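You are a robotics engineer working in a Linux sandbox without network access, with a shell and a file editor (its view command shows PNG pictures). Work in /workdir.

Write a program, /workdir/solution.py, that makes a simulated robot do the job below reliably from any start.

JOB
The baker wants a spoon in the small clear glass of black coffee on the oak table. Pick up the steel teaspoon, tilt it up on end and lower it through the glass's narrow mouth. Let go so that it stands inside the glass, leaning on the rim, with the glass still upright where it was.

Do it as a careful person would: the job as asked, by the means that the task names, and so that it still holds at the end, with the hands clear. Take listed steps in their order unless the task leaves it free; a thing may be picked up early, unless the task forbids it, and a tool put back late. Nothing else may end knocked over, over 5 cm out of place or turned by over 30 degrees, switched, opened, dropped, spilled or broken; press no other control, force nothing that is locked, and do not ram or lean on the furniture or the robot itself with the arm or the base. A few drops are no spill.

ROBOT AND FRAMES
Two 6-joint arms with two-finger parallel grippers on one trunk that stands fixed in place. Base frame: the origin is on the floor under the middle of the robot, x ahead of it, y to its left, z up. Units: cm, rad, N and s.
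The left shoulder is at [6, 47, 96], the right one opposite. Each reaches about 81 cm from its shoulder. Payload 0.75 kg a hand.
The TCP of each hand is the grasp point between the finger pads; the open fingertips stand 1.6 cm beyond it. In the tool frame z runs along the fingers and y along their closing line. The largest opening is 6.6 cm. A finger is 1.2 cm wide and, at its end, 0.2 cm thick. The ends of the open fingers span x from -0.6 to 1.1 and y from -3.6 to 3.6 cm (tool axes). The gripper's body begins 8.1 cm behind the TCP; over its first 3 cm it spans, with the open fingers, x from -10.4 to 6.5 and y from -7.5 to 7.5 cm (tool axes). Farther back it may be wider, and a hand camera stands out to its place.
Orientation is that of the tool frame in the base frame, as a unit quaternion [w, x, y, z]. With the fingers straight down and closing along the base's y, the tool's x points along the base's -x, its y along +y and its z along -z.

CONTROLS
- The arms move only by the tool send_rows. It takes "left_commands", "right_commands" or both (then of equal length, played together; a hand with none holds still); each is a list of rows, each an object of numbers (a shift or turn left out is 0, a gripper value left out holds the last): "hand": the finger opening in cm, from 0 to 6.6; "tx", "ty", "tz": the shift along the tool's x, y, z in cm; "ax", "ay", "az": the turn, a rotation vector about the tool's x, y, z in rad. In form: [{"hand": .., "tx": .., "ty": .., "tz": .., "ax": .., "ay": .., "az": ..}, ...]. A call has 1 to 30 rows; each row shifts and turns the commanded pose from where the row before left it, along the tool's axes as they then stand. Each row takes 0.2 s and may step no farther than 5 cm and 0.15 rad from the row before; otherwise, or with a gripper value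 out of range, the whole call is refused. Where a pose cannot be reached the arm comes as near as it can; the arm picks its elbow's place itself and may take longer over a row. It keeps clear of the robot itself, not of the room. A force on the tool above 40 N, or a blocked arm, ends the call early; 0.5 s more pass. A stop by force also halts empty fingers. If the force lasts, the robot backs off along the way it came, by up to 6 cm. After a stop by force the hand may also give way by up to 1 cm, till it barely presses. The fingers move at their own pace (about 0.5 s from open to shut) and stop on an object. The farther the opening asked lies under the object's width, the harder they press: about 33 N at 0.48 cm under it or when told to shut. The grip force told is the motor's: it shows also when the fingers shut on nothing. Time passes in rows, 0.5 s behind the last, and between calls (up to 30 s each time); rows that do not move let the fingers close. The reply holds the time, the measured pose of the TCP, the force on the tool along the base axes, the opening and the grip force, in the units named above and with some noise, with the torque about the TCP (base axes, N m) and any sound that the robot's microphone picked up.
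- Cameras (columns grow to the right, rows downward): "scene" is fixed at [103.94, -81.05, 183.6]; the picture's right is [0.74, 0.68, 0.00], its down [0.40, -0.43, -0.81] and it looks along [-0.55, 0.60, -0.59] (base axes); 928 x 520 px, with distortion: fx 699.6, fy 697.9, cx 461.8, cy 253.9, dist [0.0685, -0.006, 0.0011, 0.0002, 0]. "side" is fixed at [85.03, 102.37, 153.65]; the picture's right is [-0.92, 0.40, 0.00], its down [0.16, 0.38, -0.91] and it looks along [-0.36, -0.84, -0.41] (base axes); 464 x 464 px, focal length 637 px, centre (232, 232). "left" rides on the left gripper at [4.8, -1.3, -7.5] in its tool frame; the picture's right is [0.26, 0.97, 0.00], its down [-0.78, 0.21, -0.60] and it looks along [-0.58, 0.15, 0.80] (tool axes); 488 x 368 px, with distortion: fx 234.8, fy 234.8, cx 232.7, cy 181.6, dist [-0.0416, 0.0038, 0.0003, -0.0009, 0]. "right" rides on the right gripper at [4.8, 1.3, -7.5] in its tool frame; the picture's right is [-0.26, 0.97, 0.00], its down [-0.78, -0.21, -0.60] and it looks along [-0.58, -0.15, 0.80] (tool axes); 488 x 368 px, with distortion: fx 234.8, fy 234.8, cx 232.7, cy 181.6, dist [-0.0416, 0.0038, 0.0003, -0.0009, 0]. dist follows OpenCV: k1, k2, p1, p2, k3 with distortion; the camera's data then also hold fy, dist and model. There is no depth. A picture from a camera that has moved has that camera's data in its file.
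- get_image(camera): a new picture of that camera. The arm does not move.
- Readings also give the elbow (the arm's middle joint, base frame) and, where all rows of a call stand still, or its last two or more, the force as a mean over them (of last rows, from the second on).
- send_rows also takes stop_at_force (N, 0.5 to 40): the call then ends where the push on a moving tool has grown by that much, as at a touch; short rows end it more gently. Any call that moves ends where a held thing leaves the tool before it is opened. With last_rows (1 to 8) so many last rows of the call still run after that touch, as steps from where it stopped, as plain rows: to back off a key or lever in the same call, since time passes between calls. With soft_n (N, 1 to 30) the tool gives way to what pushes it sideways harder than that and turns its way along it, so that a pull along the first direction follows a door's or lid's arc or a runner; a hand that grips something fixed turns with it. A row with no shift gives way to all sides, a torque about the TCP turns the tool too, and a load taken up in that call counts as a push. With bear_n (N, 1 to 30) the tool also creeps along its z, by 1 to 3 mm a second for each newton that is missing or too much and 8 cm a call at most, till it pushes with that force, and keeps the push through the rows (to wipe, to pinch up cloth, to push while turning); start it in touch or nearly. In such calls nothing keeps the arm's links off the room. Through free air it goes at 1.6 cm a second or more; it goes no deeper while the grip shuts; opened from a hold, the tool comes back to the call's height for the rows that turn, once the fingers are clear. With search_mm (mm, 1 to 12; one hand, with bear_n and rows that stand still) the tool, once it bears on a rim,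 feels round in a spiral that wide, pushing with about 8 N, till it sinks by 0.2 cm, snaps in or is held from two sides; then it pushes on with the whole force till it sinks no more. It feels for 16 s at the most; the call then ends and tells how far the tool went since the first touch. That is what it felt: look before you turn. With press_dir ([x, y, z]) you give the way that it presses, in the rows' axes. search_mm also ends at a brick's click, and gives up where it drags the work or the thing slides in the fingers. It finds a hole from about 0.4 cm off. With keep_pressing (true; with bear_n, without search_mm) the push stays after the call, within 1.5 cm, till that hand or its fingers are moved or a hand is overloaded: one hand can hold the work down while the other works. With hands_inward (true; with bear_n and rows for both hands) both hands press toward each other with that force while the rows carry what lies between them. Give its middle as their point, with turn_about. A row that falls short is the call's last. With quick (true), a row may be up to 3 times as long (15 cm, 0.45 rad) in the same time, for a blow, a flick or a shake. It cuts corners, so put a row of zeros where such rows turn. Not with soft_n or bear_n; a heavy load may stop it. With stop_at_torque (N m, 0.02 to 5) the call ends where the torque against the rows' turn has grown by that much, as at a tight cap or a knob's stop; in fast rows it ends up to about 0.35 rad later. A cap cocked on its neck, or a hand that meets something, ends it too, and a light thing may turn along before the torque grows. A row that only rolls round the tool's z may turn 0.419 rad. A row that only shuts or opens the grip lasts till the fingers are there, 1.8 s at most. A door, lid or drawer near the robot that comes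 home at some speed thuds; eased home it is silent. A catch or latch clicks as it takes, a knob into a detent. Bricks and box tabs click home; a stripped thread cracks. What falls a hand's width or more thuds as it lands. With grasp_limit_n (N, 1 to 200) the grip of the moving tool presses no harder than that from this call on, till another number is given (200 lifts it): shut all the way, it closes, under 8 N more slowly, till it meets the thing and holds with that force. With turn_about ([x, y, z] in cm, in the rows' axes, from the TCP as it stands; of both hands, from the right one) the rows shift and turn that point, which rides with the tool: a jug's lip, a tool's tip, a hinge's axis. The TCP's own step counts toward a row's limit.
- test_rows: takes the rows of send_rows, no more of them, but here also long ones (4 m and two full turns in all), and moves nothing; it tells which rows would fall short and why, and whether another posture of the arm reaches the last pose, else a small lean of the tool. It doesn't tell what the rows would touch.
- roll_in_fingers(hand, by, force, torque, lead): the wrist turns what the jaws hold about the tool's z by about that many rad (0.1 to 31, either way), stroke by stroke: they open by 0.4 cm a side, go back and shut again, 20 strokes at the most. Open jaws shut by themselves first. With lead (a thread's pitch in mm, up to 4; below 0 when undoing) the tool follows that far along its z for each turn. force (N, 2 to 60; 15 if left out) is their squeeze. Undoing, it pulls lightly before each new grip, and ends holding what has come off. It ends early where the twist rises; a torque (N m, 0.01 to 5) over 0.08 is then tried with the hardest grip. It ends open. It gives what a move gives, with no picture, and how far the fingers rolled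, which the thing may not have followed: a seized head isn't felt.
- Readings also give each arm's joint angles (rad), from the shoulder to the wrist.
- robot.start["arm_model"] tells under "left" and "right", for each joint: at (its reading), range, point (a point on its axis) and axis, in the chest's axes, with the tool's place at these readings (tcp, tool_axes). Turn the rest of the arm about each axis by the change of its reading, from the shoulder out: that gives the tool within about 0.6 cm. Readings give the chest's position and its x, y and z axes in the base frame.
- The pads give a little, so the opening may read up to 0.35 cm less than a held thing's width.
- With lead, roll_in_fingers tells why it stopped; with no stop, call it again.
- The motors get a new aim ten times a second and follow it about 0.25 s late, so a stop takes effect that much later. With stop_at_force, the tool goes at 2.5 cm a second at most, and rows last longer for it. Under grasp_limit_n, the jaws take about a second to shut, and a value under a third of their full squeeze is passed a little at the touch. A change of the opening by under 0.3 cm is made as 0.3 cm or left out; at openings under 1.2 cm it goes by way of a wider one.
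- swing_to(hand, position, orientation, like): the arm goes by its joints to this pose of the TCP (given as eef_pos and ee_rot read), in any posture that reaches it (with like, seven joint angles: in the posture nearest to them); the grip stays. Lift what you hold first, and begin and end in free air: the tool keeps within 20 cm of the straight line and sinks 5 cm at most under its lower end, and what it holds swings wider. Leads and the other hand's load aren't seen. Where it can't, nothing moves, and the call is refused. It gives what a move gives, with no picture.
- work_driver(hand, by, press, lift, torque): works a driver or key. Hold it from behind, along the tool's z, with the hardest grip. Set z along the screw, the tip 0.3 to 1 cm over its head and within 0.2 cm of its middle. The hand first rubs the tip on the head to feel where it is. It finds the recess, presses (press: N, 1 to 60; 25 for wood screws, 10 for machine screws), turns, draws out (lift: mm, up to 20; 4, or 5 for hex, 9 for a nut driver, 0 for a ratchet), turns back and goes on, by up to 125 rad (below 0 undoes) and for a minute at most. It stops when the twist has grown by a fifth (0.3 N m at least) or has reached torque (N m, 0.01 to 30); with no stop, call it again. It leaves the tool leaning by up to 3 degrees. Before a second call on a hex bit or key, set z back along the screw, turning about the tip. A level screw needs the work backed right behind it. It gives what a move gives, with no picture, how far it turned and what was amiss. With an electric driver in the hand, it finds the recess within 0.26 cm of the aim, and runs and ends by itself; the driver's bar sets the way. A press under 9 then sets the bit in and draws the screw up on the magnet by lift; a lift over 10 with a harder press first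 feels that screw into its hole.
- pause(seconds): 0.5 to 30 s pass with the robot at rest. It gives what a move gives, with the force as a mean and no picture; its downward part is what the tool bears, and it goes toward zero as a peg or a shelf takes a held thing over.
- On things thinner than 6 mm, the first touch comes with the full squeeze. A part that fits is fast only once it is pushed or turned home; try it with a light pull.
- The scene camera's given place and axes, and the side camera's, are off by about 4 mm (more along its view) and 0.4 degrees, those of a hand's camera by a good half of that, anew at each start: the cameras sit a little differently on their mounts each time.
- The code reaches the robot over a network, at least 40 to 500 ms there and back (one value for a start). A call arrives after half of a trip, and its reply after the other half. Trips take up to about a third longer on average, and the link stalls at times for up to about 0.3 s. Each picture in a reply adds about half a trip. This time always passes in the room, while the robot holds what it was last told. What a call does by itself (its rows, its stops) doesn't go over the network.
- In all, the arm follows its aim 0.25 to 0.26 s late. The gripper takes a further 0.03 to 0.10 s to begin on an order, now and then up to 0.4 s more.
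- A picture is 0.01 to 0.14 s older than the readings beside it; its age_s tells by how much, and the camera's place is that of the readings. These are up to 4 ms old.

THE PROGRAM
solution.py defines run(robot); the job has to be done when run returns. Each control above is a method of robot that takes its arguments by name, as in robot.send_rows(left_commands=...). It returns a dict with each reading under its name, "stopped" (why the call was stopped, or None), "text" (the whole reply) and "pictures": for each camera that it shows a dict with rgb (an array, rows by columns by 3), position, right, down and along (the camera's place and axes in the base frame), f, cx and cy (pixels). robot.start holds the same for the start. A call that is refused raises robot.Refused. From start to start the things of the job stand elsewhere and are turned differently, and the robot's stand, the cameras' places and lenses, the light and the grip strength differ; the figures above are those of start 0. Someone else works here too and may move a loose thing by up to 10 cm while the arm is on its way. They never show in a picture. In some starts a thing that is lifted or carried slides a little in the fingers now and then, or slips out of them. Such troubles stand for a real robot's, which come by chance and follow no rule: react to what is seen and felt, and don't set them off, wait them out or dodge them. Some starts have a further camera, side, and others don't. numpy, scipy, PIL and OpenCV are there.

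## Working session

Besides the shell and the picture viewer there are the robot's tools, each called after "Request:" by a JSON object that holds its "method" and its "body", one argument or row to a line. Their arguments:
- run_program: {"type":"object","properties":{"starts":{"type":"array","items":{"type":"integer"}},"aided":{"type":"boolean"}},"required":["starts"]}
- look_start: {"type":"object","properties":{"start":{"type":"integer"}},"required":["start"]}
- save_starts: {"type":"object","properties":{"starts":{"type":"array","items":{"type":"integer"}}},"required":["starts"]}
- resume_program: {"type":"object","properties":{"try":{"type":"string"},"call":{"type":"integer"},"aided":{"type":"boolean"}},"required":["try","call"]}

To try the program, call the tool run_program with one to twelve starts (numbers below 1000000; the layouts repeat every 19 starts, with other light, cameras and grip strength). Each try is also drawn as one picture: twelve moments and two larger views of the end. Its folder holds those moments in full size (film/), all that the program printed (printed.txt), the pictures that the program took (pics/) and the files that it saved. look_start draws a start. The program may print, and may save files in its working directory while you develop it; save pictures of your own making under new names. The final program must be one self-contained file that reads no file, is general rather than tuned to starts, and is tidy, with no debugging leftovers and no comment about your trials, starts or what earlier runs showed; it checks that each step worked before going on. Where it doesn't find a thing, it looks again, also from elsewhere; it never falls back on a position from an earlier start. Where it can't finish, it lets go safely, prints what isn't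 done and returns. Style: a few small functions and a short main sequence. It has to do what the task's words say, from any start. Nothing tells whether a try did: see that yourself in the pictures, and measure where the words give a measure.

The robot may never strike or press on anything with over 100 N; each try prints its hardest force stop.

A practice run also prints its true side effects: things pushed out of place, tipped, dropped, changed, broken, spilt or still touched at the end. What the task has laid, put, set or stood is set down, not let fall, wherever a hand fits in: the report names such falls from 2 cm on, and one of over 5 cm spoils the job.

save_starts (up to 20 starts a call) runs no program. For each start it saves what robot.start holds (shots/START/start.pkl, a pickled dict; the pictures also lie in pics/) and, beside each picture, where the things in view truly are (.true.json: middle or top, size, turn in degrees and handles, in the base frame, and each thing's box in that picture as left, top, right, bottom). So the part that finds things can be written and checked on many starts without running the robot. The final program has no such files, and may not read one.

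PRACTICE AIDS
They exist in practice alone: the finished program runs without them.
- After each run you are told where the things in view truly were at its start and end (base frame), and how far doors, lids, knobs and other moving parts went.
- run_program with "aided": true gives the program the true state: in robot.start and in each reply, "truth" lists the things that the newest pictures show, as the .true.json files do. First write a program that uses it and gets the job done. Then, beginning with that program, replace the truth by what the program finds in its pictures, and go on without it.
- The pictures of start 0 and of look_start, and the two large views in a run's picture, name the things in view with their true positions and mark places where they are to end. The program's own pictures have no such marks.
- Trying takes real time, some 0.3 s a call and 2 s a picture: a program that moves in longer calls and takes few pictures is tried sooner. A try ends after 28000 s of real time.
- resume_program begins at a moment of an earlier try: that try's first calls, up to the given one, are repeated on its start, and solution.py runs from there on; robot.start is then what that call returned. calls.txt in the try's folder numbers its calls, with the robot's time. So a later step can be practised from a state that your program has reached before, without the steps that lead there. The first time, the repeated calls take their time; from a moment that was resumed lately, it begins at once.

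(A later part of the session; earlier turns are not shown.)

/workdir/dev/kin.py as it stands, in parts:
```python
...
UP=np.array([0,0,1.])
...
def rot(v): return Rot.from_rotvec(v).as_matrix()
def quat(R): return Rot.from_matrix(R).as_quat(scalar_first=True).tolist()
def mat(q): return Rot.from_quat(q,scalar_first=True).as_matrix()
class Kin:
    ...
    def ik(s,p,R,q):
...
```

View /tmp/a.png

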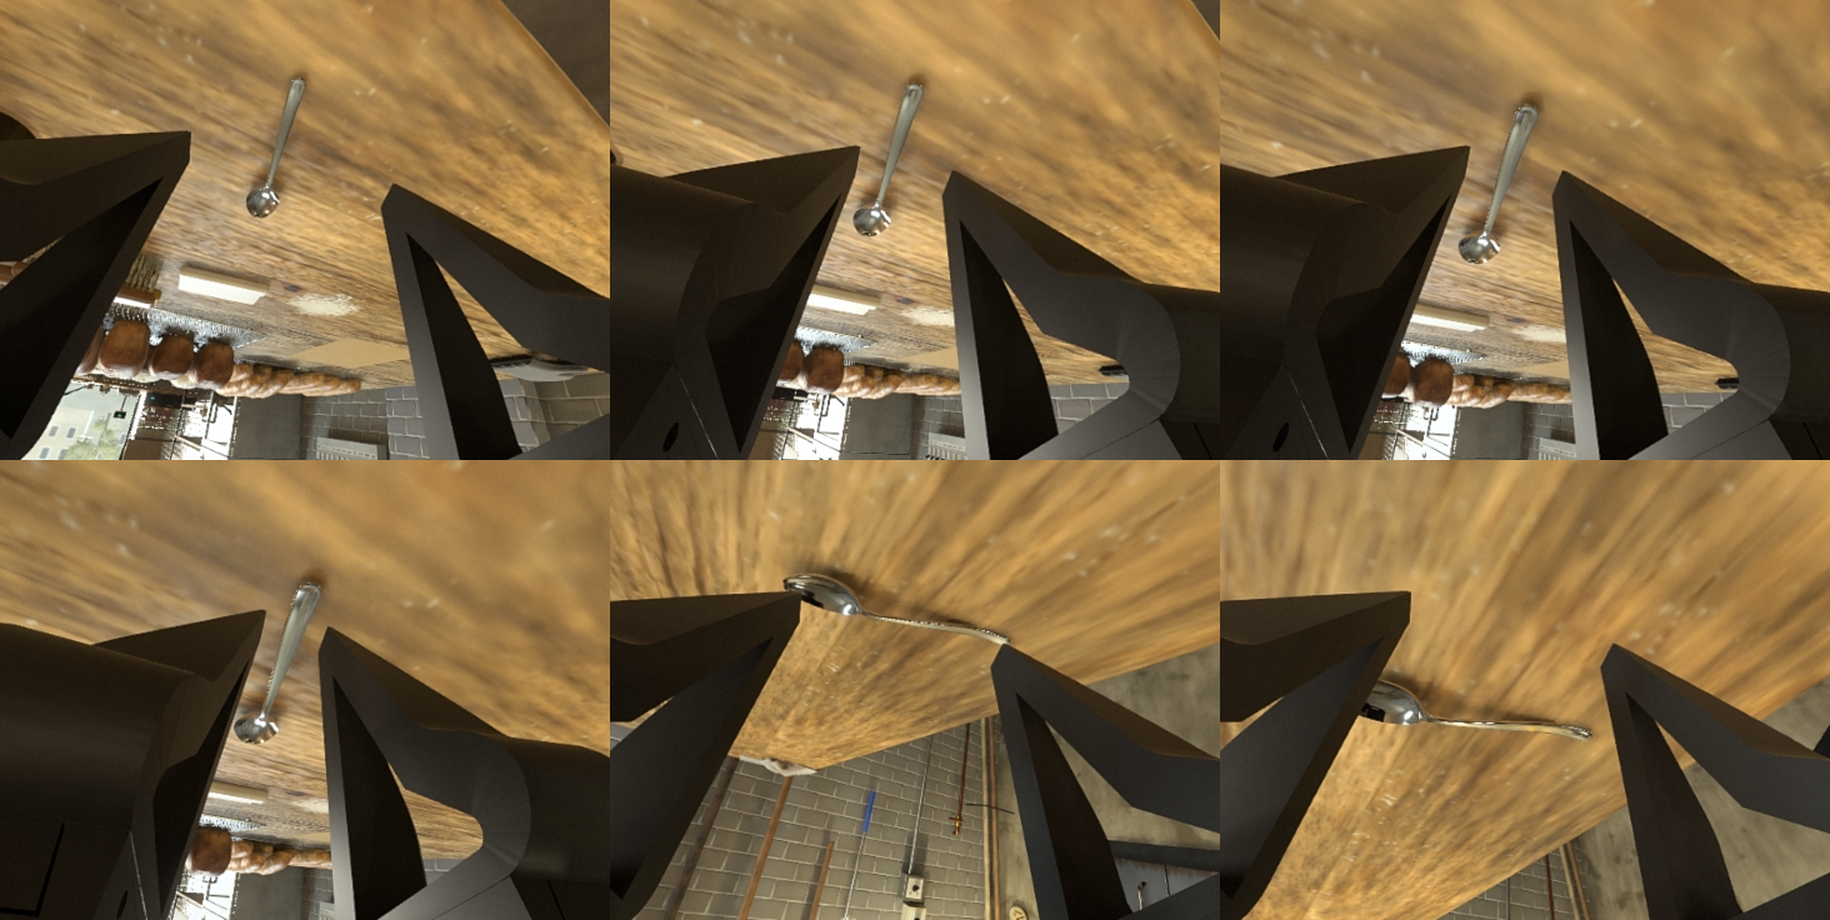

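```bash
cd /workdir/dev; cat > cam.py <<'EOF'
import numpy as np, cv2, json, pickle
from kin import *
from scipy.optimize import least_squares
np.set_printoptions(precision=2,suppress=True,linewidth=170)
class Cam:
    def __init__(s,p):
        s.rgb=p['rgb']; s.p=np.array(p['position'],float)
        s.R=Rot.from_matrix(np.c_[p['right'],p['down'],p['along']]).as_matrix()
        s.f=np.array([p['f'],p.get('fy',p['f'])]); s.c=np.array([p['cx'],p['cy']],float); s.k=np.array(p.get('dist',np.zeros(5)),float)
    def moved(s,x):
        import copy
        o=copy.copy(s); o.p=s.p+x[:3]; o.R=rot(x[3:])@s.R; return o
    def px(s,P):
        Q=(np.asarray(P,float)-s.p)@s.R; z=np.maximum(Q[...,2],1e-3); x=np.clip(Q[...,0]/z,-2,2); y=np.clip(Q[...,1]/z,-2,2)
        r=x*x+y*y; k1,k2,p1,p2,k3=s.k; g=1+r*(k1+r*(k2+r*k3))
        return np.stack([x*g+2*p1*x*y+p2*(r+2*x*x),y*g+p1*(r+2*y*y)+2*p2*x*y],-1)*s.f+s.c
    def ray(s,uv):
        K=np.array([[s.f[0],0,s.c[0]],[0,s.f[1],s.c[1]],[0,0,1]])
        n=cv2.undistortPoints(np.array(uv,float).reshape(-1,1,2),K,s.k).reshape(-1,2)
        return np.c_[n,np.ones(len(n))]@s.R.T
    def hit(s,uv,z):
        d=s.ray(uv); return s.p+d*((z-s.p[2])/d[:,2:])
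    def sample(s,img,P,border=0):
        uv=s.px(P).astype(np.float32)
        return cv2.remap(img,uv[...,0],uv[...,1],cv2.INTER_LINEAR,borderValue=border)
def load(path):
    d=json.load(open(path+'.json')); d['rgb']=cv2.imread(path+'.png')[...,::-1].copy(); return Cam(d)
def grid(c,half,res,z=90):
    a=np.arange(-half,half,res); X,Y=np.meshgrid(a+c[0],a+c[1]); return np.dstack([X,Y,np.full_like(X,z)])
def wood(rgb):
    f=cv2.GaussianBlur(rgb.astype(np.float32),(0,0),1)
    return ((f[...,0]-f[...,2])>.3*f[...,0])&(f[...,0]>70)
def band(img,mask,s1,s2):
    m=mask.astype(np.float32); g=np.log(img.astype(np.float32)+5)*m
    b=lambda a,s:cv2.GaussianBlur(a,(0,0),s)
    return (b(g,s1)/(b(m,s1)+1e-4)-b(g,s2)/(b(m,s2)+1e-4))*m
def register(hand,scene,centre,half=22,res=.2,verbose=False):
    G=grid(centre,half,res)
    def top(c):
        m=c.sample(cv2.erode(wood(c.rgb).astype(np.float32),np.ones((5,5))),G)>.99
        if c is not scene:
            d=G-c.p; m&=(-d[...,2]/np.linalg.norm(d,axis=-1)>.3)
        return band(c.sample(c.rgb[...,1].astype(np.float32),G),m,1,6),m
    S,ms=top(scene); cur=hand; x=np.zeros(6)
    for it,(rad,h) in enumerate(((16,14),(6,12),(3,10),(3,10))):
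        H,mh=top(cur); A=[];B=[]
        for i in range(rad+h,len(G)-rad-h,6):
            for j in range(rad+h,len(G)-rad-h,6):
                if mh[i-h:i+h,j-h:j+h].mean()<.8 or ms[i-h:i+h,j-h:j+h].mean()<.8: continue
                r=cv2.matchTemplate(S[i-h-rad:i+h+rad,j-h-rad:j+h+rad],H[i-h:i+h,j-h:j+h],cv2.TM_CCOEFF_NORMED)
                _,v,_,(a,b)=cv2.minMaxLoc(r)
                if v<.5 or min(a,b)==0 or max(a,b)==2*rad: continue
                w=r[b-1:b+2,a-1:a+2]; g=np.array([w[1,2]-w[1,0],w[2,1]-w[0,1]])/2
                Hs=np.array([[w[1,2]+w[1,0]-2*w[1,1],(w[2,2]+w[0,0]-w[0,2]-w[2,0])/4],[0,w[2,1]+w[0,1]-2*w[1,1]]]);Hs[1,0]=Hs[0,1]
                d=np.clip(-np.linalg.solve(Hs-1e-4*np.eye(2),g),-1,1)
                A.append(cur.px(G[i,j]-[res/2,res/2,0])); B.append(G[i,j]+[(a-rad+d[0]-.5)*res,(b-rad+d[1]-.5)*res,0])
        if len(A)<6: return None,len(A),9
        A=np.array(A);B=np.array(B)
        f=lambda x:np.r_[(hand.moved(x).hit(A,90)-B)[:,:2].ravel()/.1,x[:3]/2,x[3:]/.2]
        x=least_squares(f,x,loss='soft_l1').x; x=least_squares(f,x,loss='cauchy').x; cur=hand.moved(x)
        e=np.median(np.abs(f(x)[:-6]))*.1
        if verbose: print(it,len(A),x,e)
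    return x,len(A),e
EOF
cat > reg1.py <<'EOF'
from cam import *
import sys,glob,time
d=sys.argv[1]
scene=load(d+'/pics/000_scene')
for f in sorted(glob.glob(d+'/pics/*_left.png')+glob.glob(d+'/pics/*_right.png')):
    h=load(f[:-4]); t=time.time()
    x,n,e=register(h,scene,[57,15])
    if x is None: print(f,'fail'); continue
    side=1 if 'left' in f else -1
    A=np.array([[-.78,.21*side,-.6],[.26*side,.97,0],[-.58,.15*side,.8]]); Rc=Rot.from_matrix(np.c_[A[1],A[0],A[2]]).as_matrix()
    Rt=h.R@Rc.T; tcp=h.p-Rt@[4.8,-1.3*side,-7.5]; h2=h.moved(x); tcp2=h2.p-h2.R@Rc.T@[4.8,-1.3*side,-7.5]
    print(f[-13:],n,'res %.3f'%e,'tcp',tcp,'dtcp',tcp2-tcp,'rot',np.degrees(x[3:]),'in tool',np.degrees(Rt.T@x[3:]),'%.1fs'%(time.time()-t))
EOF
python3 reg1.py ../runs/003_start6
```

```text
/000_left.png 611 res 0.018 tcp [ 30.31  18.36 117.12] dtcp [ 0.44 -0.17 -0.01] rot [-0.87 -2.26  2.12] in tool [ 0.89 -2.24 -2.14] 0.5s
../runs/003_start6/pics/000_right.png fail
/002_left.png 276 res 0.021 tcp [ 47.9   26.89 101.7 ] dtcp [ 0.76 -0.11  0.19] rot [-0.43 -2.15  1.34] in tool [-1.08 -2.08 -1.05] 0.3s
/006_left.png 196 res 0.020 tcp [49.23 26.12 98.25] dtcp [ 0.73 -0.19  0.13] rot [-0.44 -2.15  1.26] in tool [-1.06 -2.08 -0.95] 0.2s
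/010_left.png 141 res 0.024 tcp [50.   25.61 95.31] dtcp [ 0.78 -0.18  0.08] rot [-0.56 -2.14  1.16] in tool [-0.93 -2.14 -0.9 ] 0.2s
/013_left.png 78 res 0.020 tcp [50.56 25.39 93.45] dtcp [ 0.77 -0.26  0.07] rot [-0.51 -2.19  1.15] in tool [-0.99 -2.15 -0.87] 0.1s
/032_left.png 210 res 0.019 tcp [53.22 16.91 97.06] dtcp [ 0.61 -0.04  0.67] rot [-1.57 -4.2   0.61] in tool [ 3.61 -0.74 -2.63] 0.2s
/035_left.png 183 res 0.031 tcp [53.18 16.97 94.79] dtcp [ 0.31  0.08 -0.33] rot [ 0.33 -2.71  1.6 ] in tool [ 2.18 -1.52 -1.7 ] 0.2s
```

```bash
cd /workdir/dev; cat > shape.py <<'EOF'
from cam import *
d='../runs/003_start6/pics/'
scene=load(d+'000_scene'); cams={}
for n in ('002','006','013','032','035'):
    h=load(d+n+'_left'); x,_,_=register(h,scene,[57,15]); cams[n]=h.moved(x)
cams['sc']=scene
c=np.array([56.3,22.1,90]); y=np.radians(-30); u=np.array([np.cos(y),np.sin(y),0]); v=np.cross(UP,u)
res=.02; s=np.arange(-9,9,res); out=[]
def deco(im,t):
    for k in range(-8,9): cv2.line(im,(int((k+9)/res),0),(int((k+9)/res),8),(255,255,255),1); cv2.putText(im,str(k),(int((k+9)/res)-5,20),0,.4,(255,255,255))
    for k in range(-3,4):
        r=np.argmin(abs(t-k))
        if abs(t[r]-k)<.03: im[r,::6]=(0,255,255); cv2.putText(im,str(k),(2,r),0,.4,(255,255,255))
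    return im
import sys
off=float(sys.argv[1])
for n in ('sc','002','013'):
    t=np.arange(-2.2,2.2,res); S,T=np.meshgrid(s,t); P=c+S[...,None]*u+T[...,None]*v+.9*UP
    out.append(deco(cams[n].sample(cams[n].rgb,P),t))
for n in ('032','035'):
    t=np.arange(3.2,-1.2,-res); S,T=np.meshgrid(s,t); P=c+S[...,None]*u+T[...,None]*UP+off*v
    out.append(deco(cams[n].sample(cams[n].rgb,P),t))
    print(cams[n].p-c)
cv2.imwrite('/tmp/a.png',np.vstack(out)[...,::-1])
EOF
python3 shape.py 0.0
```

```text
[ -5.45 -12.54  12.05]
[ -3.89 -10.18  11.78]
```

View /tmp/a.png

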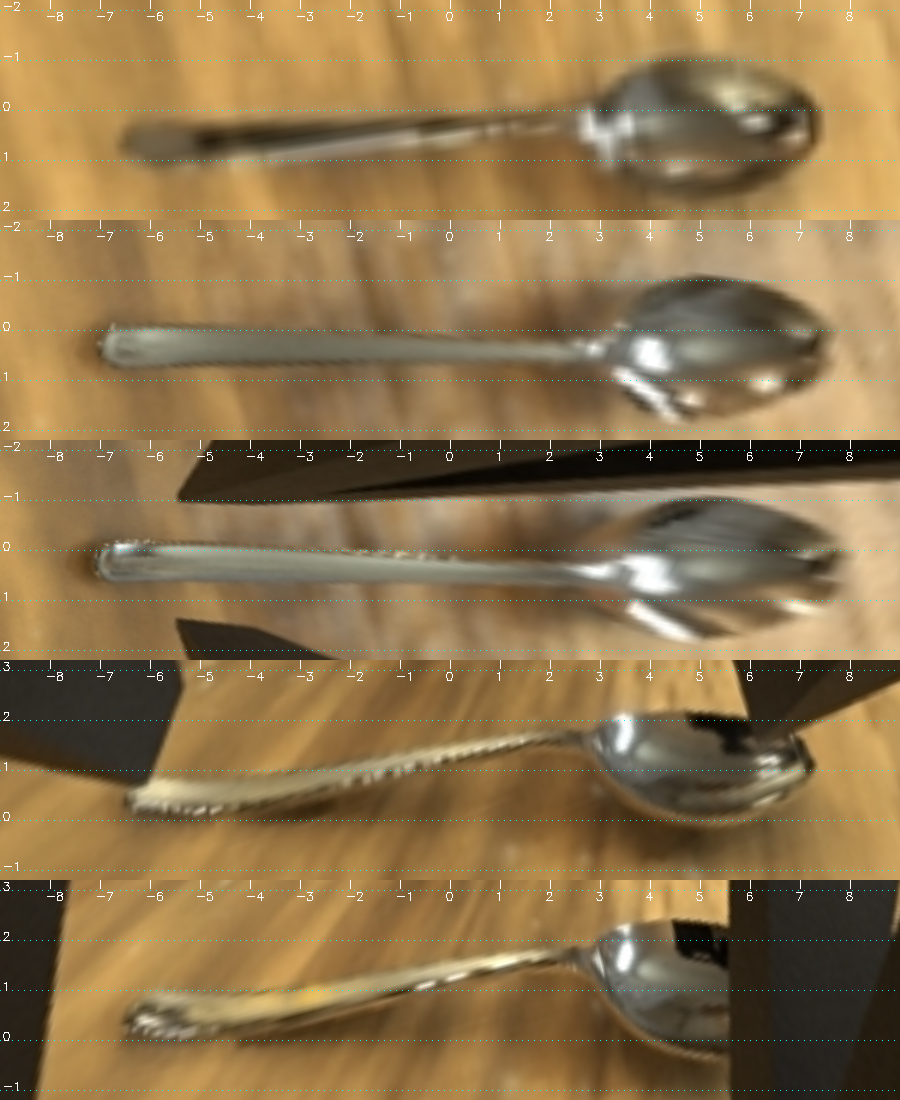

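```bash
cd /workdir/dev; cat > arm.py <<'EOF'
from cam import *
class Arm:
    def __init__(s,robot,side,scene):
        s.robot=robot; s.side=side; s.kin=Kin(robot.start,side); s.r=robot.start; s.scene=scene
        s.dp=np.zeros(3); s.dR=np.eye(3)
    def read(s): return np.array(s.r[s.side+'_eef_pos']),mat(s.r[s.side+'_ee_rot'])
    def pose(s):
        p,R=s.read(); return p+s.dp,s.dR@R
    @property
    def q(s): return np.array(s.r[s.side+'_joint angles'])
    @property
    def gap(s): return s.r[s.side+'_finger_gap']
    def info(s):
        p,R=s.pose(); return f"t={s.r['time_s']} p={p} F={s.r[s.side+'_ft_force']} gap={s.gap} g={s.r[s.side+'_grasp_force']} stop={s.r['stopped']}"
    def send(s,rows,**k):
        s.r=s.robot.send_rows(**{s.side+'_commands':rows},**k); return s.r['stopped']
    def rows(s,p1,R1,step=2.5,ang=.1):
        p0,R0=s.pose(); w=Rot.from_matrix(R0.T@R1).as_rotvec()
        n=int(max(1,np.ceil(np.linalg.norm(p1-p0)/step),np.ceil(np.linalg.norm(w)/ang)))
        return [dict(zip(('tx','ty','tz','ax','ay','az'),map(float,np.r_[(R0@rot(w*i/n)).T@(p1-p0)/n,w/n]))) for i in range(n)]
    def move(s,p,R,tol=.25,tries=4,step=2.5,**k):
        for i in range(tries):
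            rows=s.rows(p,R,step)
            for j in range(0,len(rows),30):
                if s.send(rows[j:j+30],**k): return False
            p0,R0=s.pose(); e=np.linalg.norm(p-p0); a=Rot.from_matrix(R0.T@R).magnitude()
            if e<tol and a<.03: return True
        return False
    def shift(s,d,step=2.5,**k):
        p,R=s.pose(); return s.send(s.rows(p+d,R,step),**k)
    def grip(s,w,**k): s.send([{'hand':w}],**k)
    def swing(s,p,R,q=None):
        p=p-s.dp; R=s.dR.T@R
        q,e=s.kin.ik(p,R,s.q if q is None else q)
        s.r=s.robot.swing_to(hand=s.side,position=p.tolist(),orientation=quat(R),like=q.tolist())
    def look(s):
        r=s.robot.get_image(camera=s.side); s.truth=r.get('truth'); c=Cam(r['pictures'][s.side]); p,R=s.read()
        x,n,e=register(c,s.scene,[57,15])
        if x is not None and n>20 and e<.06:
            s.dR=rot(x[3:]); s.dp=c.p+x[:3]+s.dR@(p-c.p)-p
            return c.moved(x)
        print('no registration',n,e); return c
def frame(u,lean,tilt,sg):
    x=-sg*u; z=-UP
    return rot(u*tilt)@rot(-np.cross(UP,u)*lean)@np.c_[x,np.cross(z,x),z]
EOF
cd ..; cat > solution.py <<'EOF'
import sys; sys.path.insert(0,'/workdir/dev')
from arm import *
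def spoon(robot):
    T={t['name']:t for t in robot.get_image(camera='scene')['truth']}
    sp=T['teaspoon']; y=np.radians(sp['yaw']); return np.array(sp['centre']),np.array([np.cos(y),np.sin(y),0]),sp
def run(robot):
    scene=Cam(robot.start['pictures']['scene']); a=Arm(robot,'left',scene)
    first=True
    for lean,tilt,s in ((20,0,-3.3),(0,0,-3.3),(35,0,-3.3),(15,10,-3.3),(15,20,-3.3),(15,-20,-3.3),(0,25,0),(-20,0,0.5)):
        c,u,sp=spoon(robot); c=c+[.4,.1,0]; print('----',lean,tilt,s,sp['centre'],sp['yaw'],sp['tilt'],sp['foot_top_z'])
        R=frame(u,np.radians(lean),np.radians(tilt),1); g=c+s*u; g[2]=90
        gap=2.0
        tips=np.array([[x,y,1.6] for x in(-.6,.6) for y in (-gap/2,gap/2)])@R.T
        p=g-R[:,2]*1.3; p[2]=90-tips[:,2].min()
        if first: a.swing(p+6*UP,R); first=False
        else: a.move(p+5*UP,R,tries=1)
        a.grip(gap); a.look()
        a.move(p+1.5*UP,R,tries=2); a.look(); print('goal',p,a.dp)
        a.move(p+.6*UP,R,tries=2); print(a.info())
        for i in range(5):
            a.shift(-.3*UP); print('  dn',a.info())
        a.look(); print('  looked',a.info())
        a.grip(0); print('shut',a.info())
        a.look()
        p1,R1=a.pose()
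        a.move(p1+3*UP,R1,tries=2); print('up',a.info()); a.look()
        c,u,sp=spoon(robot); print('   lifted',sp['centre'],sp['yaw'],sp['tilt'],sp['foot_top_z'])
        a.move(p1+.1*UP,R1,tries=2); a.grip(gap); a.move(p1+4*UP,R1,tries=1)
EOF
```

```text
(no output)
```

Request:
{"method": "run_program", "body": {
  "starts": [6],
  "aided": true
}}

```text
start 6: the program ran to its end; ended at 145 s after 192 calls; force stops 0; side effects: none; picture: runs/004_start6/film.png
truly, at the start (base frame, cm): teaspoon middle [56.3, 22.1, 90.7], turned -30.0 degrees; coffee glass middle [49.4, 1.7, 94.3], turned 97.0 degrees
truly, at the end (base frame, cm): teaspoon middle [56.9, 21.4, 90.7], turned -37.0 degrees; coffee glass middle [49.4, 1.7, 94.3], turned 97.0 degrees; white dough scraper middle [80.4, 5.8, 90.8], turned 55.0 degrees; flour brush middle [64.4, -10.6, 93.9], turned 50.0 degrees; probe thermometer button middle [81.3, -9.2, 92.5], slid to -0.0 (shut 0.0, open 0.4); probe thermometer middle [75.8, -14.7, 91.0], turned 45.0 degrees
truly, parts that move: probe thermometer button slides from 0 (shut) to 4 (open) mm: -0 at the start, -0 to -0 on the way, -0 at the end
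.6 p=[54.11 23.75 92.54] F=[4.4, -1.6, 6.1] gap=2.0 g=0.0 stop=None
  dn t=97.4 p=[54.08 23.8  92.25] F=[4.7, -1.4, 5.9] gap=2.0 g=0.0 stop=None
  dn t=98.2 p=[54.08 23.8  91.99] F=[4.7, -1.9, 6.8] gap=2.0 g=0.1 stop=None
  dn t=99.0 p=[54.13 23.8  91.87] F=[6.7, -1.3, 10.2] gap=1.98 g=0.1 stop=None
  dn t=99.8 p=[54.16 23.82 91.85] F=[9.9, 0.2, 15.7] gap=1.96 g=0.0 stop=None
  dn t=100.6 p=[54.16 23.83 91.84] F=[8.0, 0.1, 17.6] gap=1.93 g=0.1 stop=None
  looked t=100.6 p=[54.08 23.92 91.89] F=[8.0, 0.1, 17.6] gap=1.93 g=0.1 stop=None
shut t=102.0 p=[54.29 23.75 91.94] F=[8.3, -1.5, 14.9] gap=0.16 g=32.5 stop=None
up t=104.0 p=[54.32 23.79 93.63] F=[-2.1, 1.2, -8.4] gap=0.09 g=33.1 stop=None
   lifted [57.2, 21.6, 92.6] -16.0 70 [90.6, 94.5]
---- 0 25 0 [57.4, 22.1, 90.7] -12.0 0 [90.0, 91.4]
goal [57.69 21.66 91.87] [ 0.88 -0.08 -0.49]
t=115.4 p=[56.75 22.16 91.81] F=[12.8, -7.3, -3.7] gap=2.0 g=0.1 stop=None
  dn t=116.3 p=[56.91 22.12 91.97] F=[15.8, -10.2, -1.7] gap=2.0 g=0.0 stop=None
  dn t=117.1 p=[56.83 22.12 91.57] F=[18.3, -11.7, -1.0] gap=2.0 g=0.2 stop=None
  dn t=117.9 p=[56.85 22.09 91.42] F=[25.4, -17.2, 2.8] gap=2.0 g=0.1 stop=None
  dn t=118.7 p=[56.85 22.08 91.42] F=[25.0, -16.5, 4.5] gap=1.98 g=0.0 stop=None
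  dn t=119.5 p=[56.84 22.09 91.41] F=[24.2, -16.7, 7.2] gap=1.96 g=0.0 stop=None
  looked t=119.5 p=[56.68 22.14 91.77] F=[24.2, -16.7, 7.2] gap=1.96 g=0.0 stop=None
shut t=120.8 p=[56.73 22.14 91.82] F=[16.9, -10.4, 3.7] gap=0.16 g=33.3 stop=None
up t=122.9 p=[56.68 22.04 94.64] F=[-7.1, 5.3, 0.4] gap=0.16 g=33.0 stop=None
   lifted [57.5, 21.2, 94.0] -25.0 65 [91.8, 96.1]
---- -20 0 0.5 [56.9, 21.7, 90.7] -34.0 0 [90.0, 91.4]
goal [58.08 21.27 91.71] [ 0.94 -0.13 -0.47]
t=132.9 p=[56.34 22.39 91.14] F=[9.7, -6.5, -4.5] gap=1.98 g=0.0 stop=None
  dn t=133.8 p=[56.46 22.4  91.49] F=[22.5, -16.4, 0.6] gap=1.98 g=0.3 stop=None
  dn t=134.6 p=[56.43 22.42 91.48] F=[23.4, -16.7, 4.9] gap=1.96 g=0.0 stop=None
  dn t=135.4 p=[56.41 22.43 91.47] F=[24.4, -15.8, 6.1] gap=1.96 g=0.1 stop=None
  dn t=136.2 p=[56.39 22.43 91.46] F=[24.0, -16.1, 6.6] gap=1.96 g=0.1 stop=None
  dn t=137.0 p=[56.38 22.44 91.45] F=[23.8, -17.2, 9.7] gap=1.93 g=0.1 stop=None
  looked t=137.0 p=[56.18 22.58 91.7 ] F=[23.8, -17.2, 9.7] gap=1.93 g=0.1 stop=None
shut t=138.2 p=[56.24 22.55 91.72] F=[15.0, -11.1, 6.5] gap=0.16 g=33.4 stop=None
up t=140.3 p=[56.31 22.65 94.34] F=[-6.6, 4.7, 1.0] gap=0.16 g=32.8 stop=None
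   lifted [57.0, 21.9, 92.5] -27.0 67 [90.8, 94.2]
```

```bash
cd /workdir/runs/004_start6; head -66 printed.txt | cut -c1-130;  cat > /workdir/dev/mont.py <<'EOF'
import sys
from PIL import Image,ImageDraw
cols=int(sys.argv[1]); sc=float(sys.argv[2]); fs=sys.argv[3:]
ims=[Image.open(f).convert('RGB') for f in fs]
w=int(max(i.width for i in ims)*sc); h=int(max(i.height for i in ims)*sc)
im=Image.new('RGB',(w*cols,h*((len(fs)+cols-1)//cols)))
for i,(f,m) in enumerate(zip(fs,ims)):
    m=m.resize((int(m.width*sc),int(m.height*sc)),Image.LANCZOS); ImageDraw.Draw(m).text((3,3),f[-24:],fill='cyan'); im.paste(m,((i%cols)*w,(i//cols)*h))
im.save('/tmp/a.png')
EOF
python3 /workdir/dev/mont.py 4 0.9 $(ls pics/*left.png | tail -n +2 | awk 'NR%5==4 || NR%5==0')
```

```text
---- 20 0 -3.3 [56.3, 22.1, 90.7] -30.0 0 [90.0, 91.4]
goal [53.46 24.07 91.71] [ 0.69 -0.25  0.04]
t=6.4 p=[53.39 24.08 92.19] F=[-15.1, 5.4, 0.0] gap=2.05 g=0.1 stop=None
  dn t=7.2 p=[53.48 24.07 92.  ] F=[-11.0, 4.3, 1.1] gap=2.05 g=0.0 stop=None
  dn t=8.1 p=[53.61 24.02 91.9 ] F=[-3.4, 0.6, 4.2] gap=2.05 g=0.0 stop=None
  dn t=8.8 p=[53.75 23.98 91.8 ] F=[2.1, -0.9, 6.2] gap=2.05 g=0.0 stop=None
  dn t=9.6 p=[53.78 23.95 91.69] F=[2.1, -1.6, 10.2] gap=2.05 g=0.1 stop=None
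  dn t=10.4 p=[53.8  23.96 91.67] F=[4.7, -3.3, 16.2] gap=2.02 g=0.0 stop=None
no registration 9 0.029080556053752815
  looked t=10.4 p=[53.8  23.96 91.67] F=[4.7, -3.3, 16.2] gap=2.02 g=0.0 stop=None
shut t=11.7 p=[54.06 24.37 91.69] F=[1.4, 1.6, 11.6] gap=0.69 g=33.1 stop=None
up t=13.8 p=[53.87 24.24 93.66] F=[-2.4, 0.6, -8.6] gap=0.69 g=33.5 stop=None
   lifted [56.4, 22.2, 92.4] -29.0 12 [90.8, 94.0]
---- 0 0 -3.3 [56.5, 22.3, 90.7] -29.0 18 [89.6, 91.9]
goal [54.01 24.   91.6 ] [ 0.69 -0.13 -0.33]
t=24.1 p=[54.07 23.86 92.28] F=[4.9, -3.3, 6.6] gap=2.0 g=0.2 stop=None
  dn t=24.9 p=[54.07 23.93 91.98] F=[5.0, -3.6, 6.8] gap=2.0 g=0.0 stop=None
  dn t=25.7 p=[54.   23.97 91.68] F=[4.7, -2.5, 6.2] gap=2.0 g=0.2 stop=None
  dn t=26.5 p=[54.03 23.95 91.33] F=[4.5, -2.2, 5.5] gap=2.0 g=0.0 stop=None
  dn t=27.3 p=[54.05 23.96 91.3 ] F=[6.3, -2.3, 10.7] gap=2.0 g=0.1 stop=None
  dn t=28.1 p=[54.05 23.97 91.3 ] F=[14.7, -7.7, 17.4] gap=2.0 g=0.0 stop=None
  looked t=28.1 p=[54.08 24.02 91.37] F=[14.7, -7.7, 17.4] gap=2.0 g=0.0 stop=None
shut t=29.4 p=[54.09 24.   91.37] F=[13.0, -8.0, 15.9] gap=0.69 g=33.5 stop=None
up t=31.5 p=[54.07 23.96 93.62] F=[-14.5, 4.4, -6.8] gap=0.69 g=33.1 stop=None
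   lifted [56.5, 22.2, 93.0] -27.0 16 [91.7, 94.2]
---- 35 0 -3.3 [56.6, 22.1, 90.7] -27.0 18 [89.6, 91.9]
goal [53.4  24.04 91.65] [ 0.69 -0.34  0.31]
t=42.1 p=[53.26 24.06 92.19] F=[0.7, -1.6, 4.1] gap=2.0 g=0.0 stop=None
  dn t=42.9 p=[53.35 24.02 91.94] F=[1.8, -1.1, 6.5] gap=2.0 g=0.0 stop=None
  dn t=43.7 p=[53.41 24.02 91.81] F=[2.4, -0.5, 10.0] gap=2.0 g=0.2 stop=None
  dn t=44.5 p=[53.45 24.   91.81] F=[0.5, 0.3, 12.7] gap=2.0 g=0.1 stop=None
  dn t=45.3 p=[53.46 24.   91.79] F=[0.7, -0.1, 16.3] gap=2.0 g=0.0 stop=None
  dn t=46.2 p=[53.47 24.   91.79] F=[-2.8, 1.5, 17.9] gap=2.0 g=0.1 stop=None
no registration 16 0.0846703569514915
  looked t=46.2 p=[53.47 24.   91.79] F=[-2.8, 1.5, 17.9] gap=2.0 g=0.1 stop=None
shut t=47.5 p=[53.58 23.94 91.8 ] F=[-2.6, 0.7, 13.2] gap=0.74 g=33.0 stop=None
no registration 31 0.07187966710872473
up t=49.7 p=[53.72 23.97 94.12] F=[-0.5, 0.7, -9.8] gap=0.74 g=32.9 stop=None
   lifted [56.7, 21.9, 93.2] -26.0 3 [92.2, 94.3]
---- 15 10 -3.3 [56.7, 21.8, 90.7] -27.0 0 [90.0, 91.4]
goal [53.76 23.36 91.85] [ 0.82 -0.22  0.04]
t=60.5 p=[53.65 23.41 92.59] F=[3.3, -2.2, 7.2] gap=2.02 g=0.0 stop=None
  dn t=61.3 p=[53.63 23.37 92.28] F=[4.3, -1.7, 5.6] gap=2.02 g=0.1 stop=None
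  dn t=62.1 p=[53.63 23.34 91.95] F=[3.6, -2.1, 6.9] gap=2.02 g=0.1 stop=None
  dn t=62.9 p=[53.66 23.35 91.82] F=[10.5, -6.1, 13.6] gap=2.0 g=0.1 stop=None
  dn t=63.7 p=[53.67 23.35 91.81] F=[7.2, -4.5, 16.4] gap=2.0 g=0.1 stop=None
  dn t=64.5 p=[53.67 23.35 91.81] F=[5.9, -3.8, 18.0] gap=2.0 g=0.0 stop=None
no registration 43 0.11331120231048253
  looked t=64.5 p=[53.67 23.35 91.81] F=[5.9, -3.8, 18.0] gap=2.0 g=0.0 stop=None
shut t=65.8 p=[53.79 23.2  91.87] F=[2.9, -3.3, 13.1] gap=0.0 g=25.4 stop=None
up t=67.9 p=[53.81 23.06 93.82] F=[-4.7, 2.0, -8.2] gap=0.0 g=25.7 stop=None
   lifted [56.6, 21.6, 90.7] -27.0 5 [89.9, 91.5]
---- 15 20 -3.3 [56.6, 21.6, 90.7] -27.0 5 [89.9, 91.5]
goal [53.56 22.97 91.94] [ 0.77 -0.37  0.1 ]
t=77.8 p=[53.44 22.97 92.58] F=[4.4, -3.2, 6.6] gap=2.0 g=0.0 stop=None
  dn t=78.6 p=[53.41 23.01 92.33] F=[3.3, -3.6, 5.4] gap=2.0 g=0.1 stop=None
  dn t=79.4 p=[53.4  23.07 92.07] F=[3.5, -3.2, 6.5] gap=2.0 g=0.2 stop=None
  dn t=80.2 p=[53.4  23.08 92.  ] F=[3.4, -3.6, 11.1] gap=1.98 g=0.0 stop=None
  dn t=81.0 p=[53.42 23.06 91.98] F=[2.0, -5.3, 15.9] gap=1.96 g=0.0 stop=None
  dn t=81.8 p=[53.41 23.07 91.97] F=[4.2, -6.5, 18.4] gap=1.93 g=0.0 stop=None
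  looked t=81.8 p=[53.27 23.04 92.05] F=[4.2, -6.5, 18.4] gap=1.93 g=0.0 stop=None
shut t=83.1 p=[53.36 23.03 91.83] F=[1.2, -2.8, 10.8] gap=0.0 g=23.1 stop=None
up t=85.2 p=[53.39 23.11 93.45] F=[-1.4, 1.3, -9.3] gap=0.0 g=23.2 stop=None
   lifted [56.8, 21.6, 90.7] -28.0 18 [89.6, 91.9]
---- 15 -20 -3.3 [56.8, 21.6, 90.7] -28.0 18 [89.6, 91.9]
goal [54.19 23.79 91.94] [ 0.68 -0.16 -0.35]
```

View /tmp/a.png

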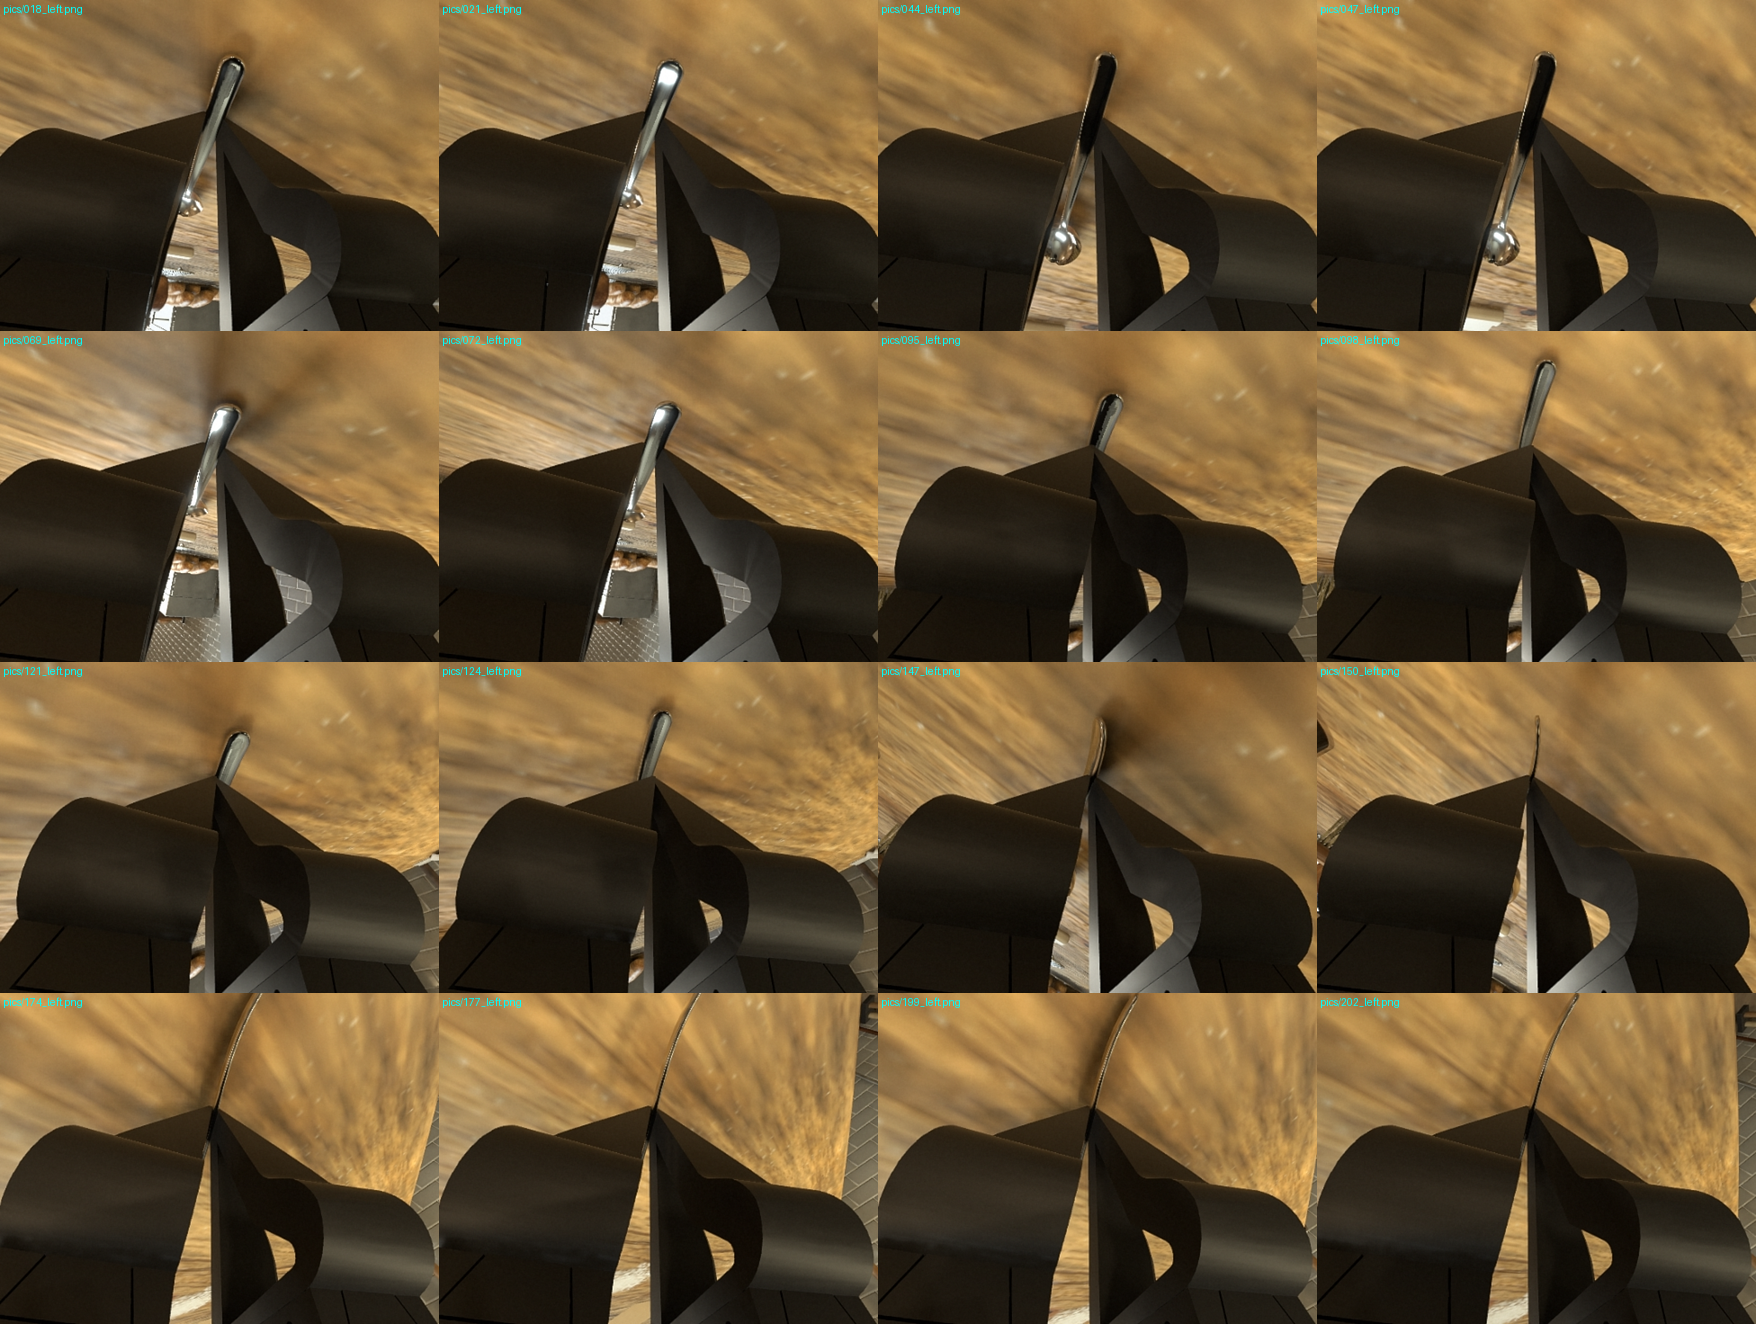

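```bash
cd /workdir/dev; cat > t1.py <<'EOF'
from cam import *
out=[]
for s in (0,5,8,10,13,14,16,17):
    c=load(f'../shots/{s}/pics/000_scene'); T=json.load(open(f'../shots/{s}/pics/000_scene.true.json'))['things']
    row=[]
    for t,hw in ((T[0],55),(T[1],55)):
        u,v=c.px(t['centre']).astype(int); v=min(v,520-hw)
        f=c.rgb.astype(np.float32)
        ch=np.log((f[...,0]+8)/(f[...,2]+8))
        a=cv2.resize(c.rgb[v-hw:v+hw,u-hw:u+hw],None,fx=2,fy=2,interpolation=cv2.INTER_CUBIC)
        b=cv2.resize(np.clip(ch[v-hw:v+hw,u-hw:u+hw]*170+20,0,255).astype(np.uint8),None,fx=2,fy=2,interpolation=cv2.INTER_CUBIC)
        row+=[a,np.dstack([b]*3)]
    out.append(np.hstack(row))
cv2.imwrite('/tmp/a.png',np.hstack([np.vstack(out[:4]),np.vstack(out[4:])])[...,::-1])
EOF
python3 t1.py
```

```text
(no output)
```

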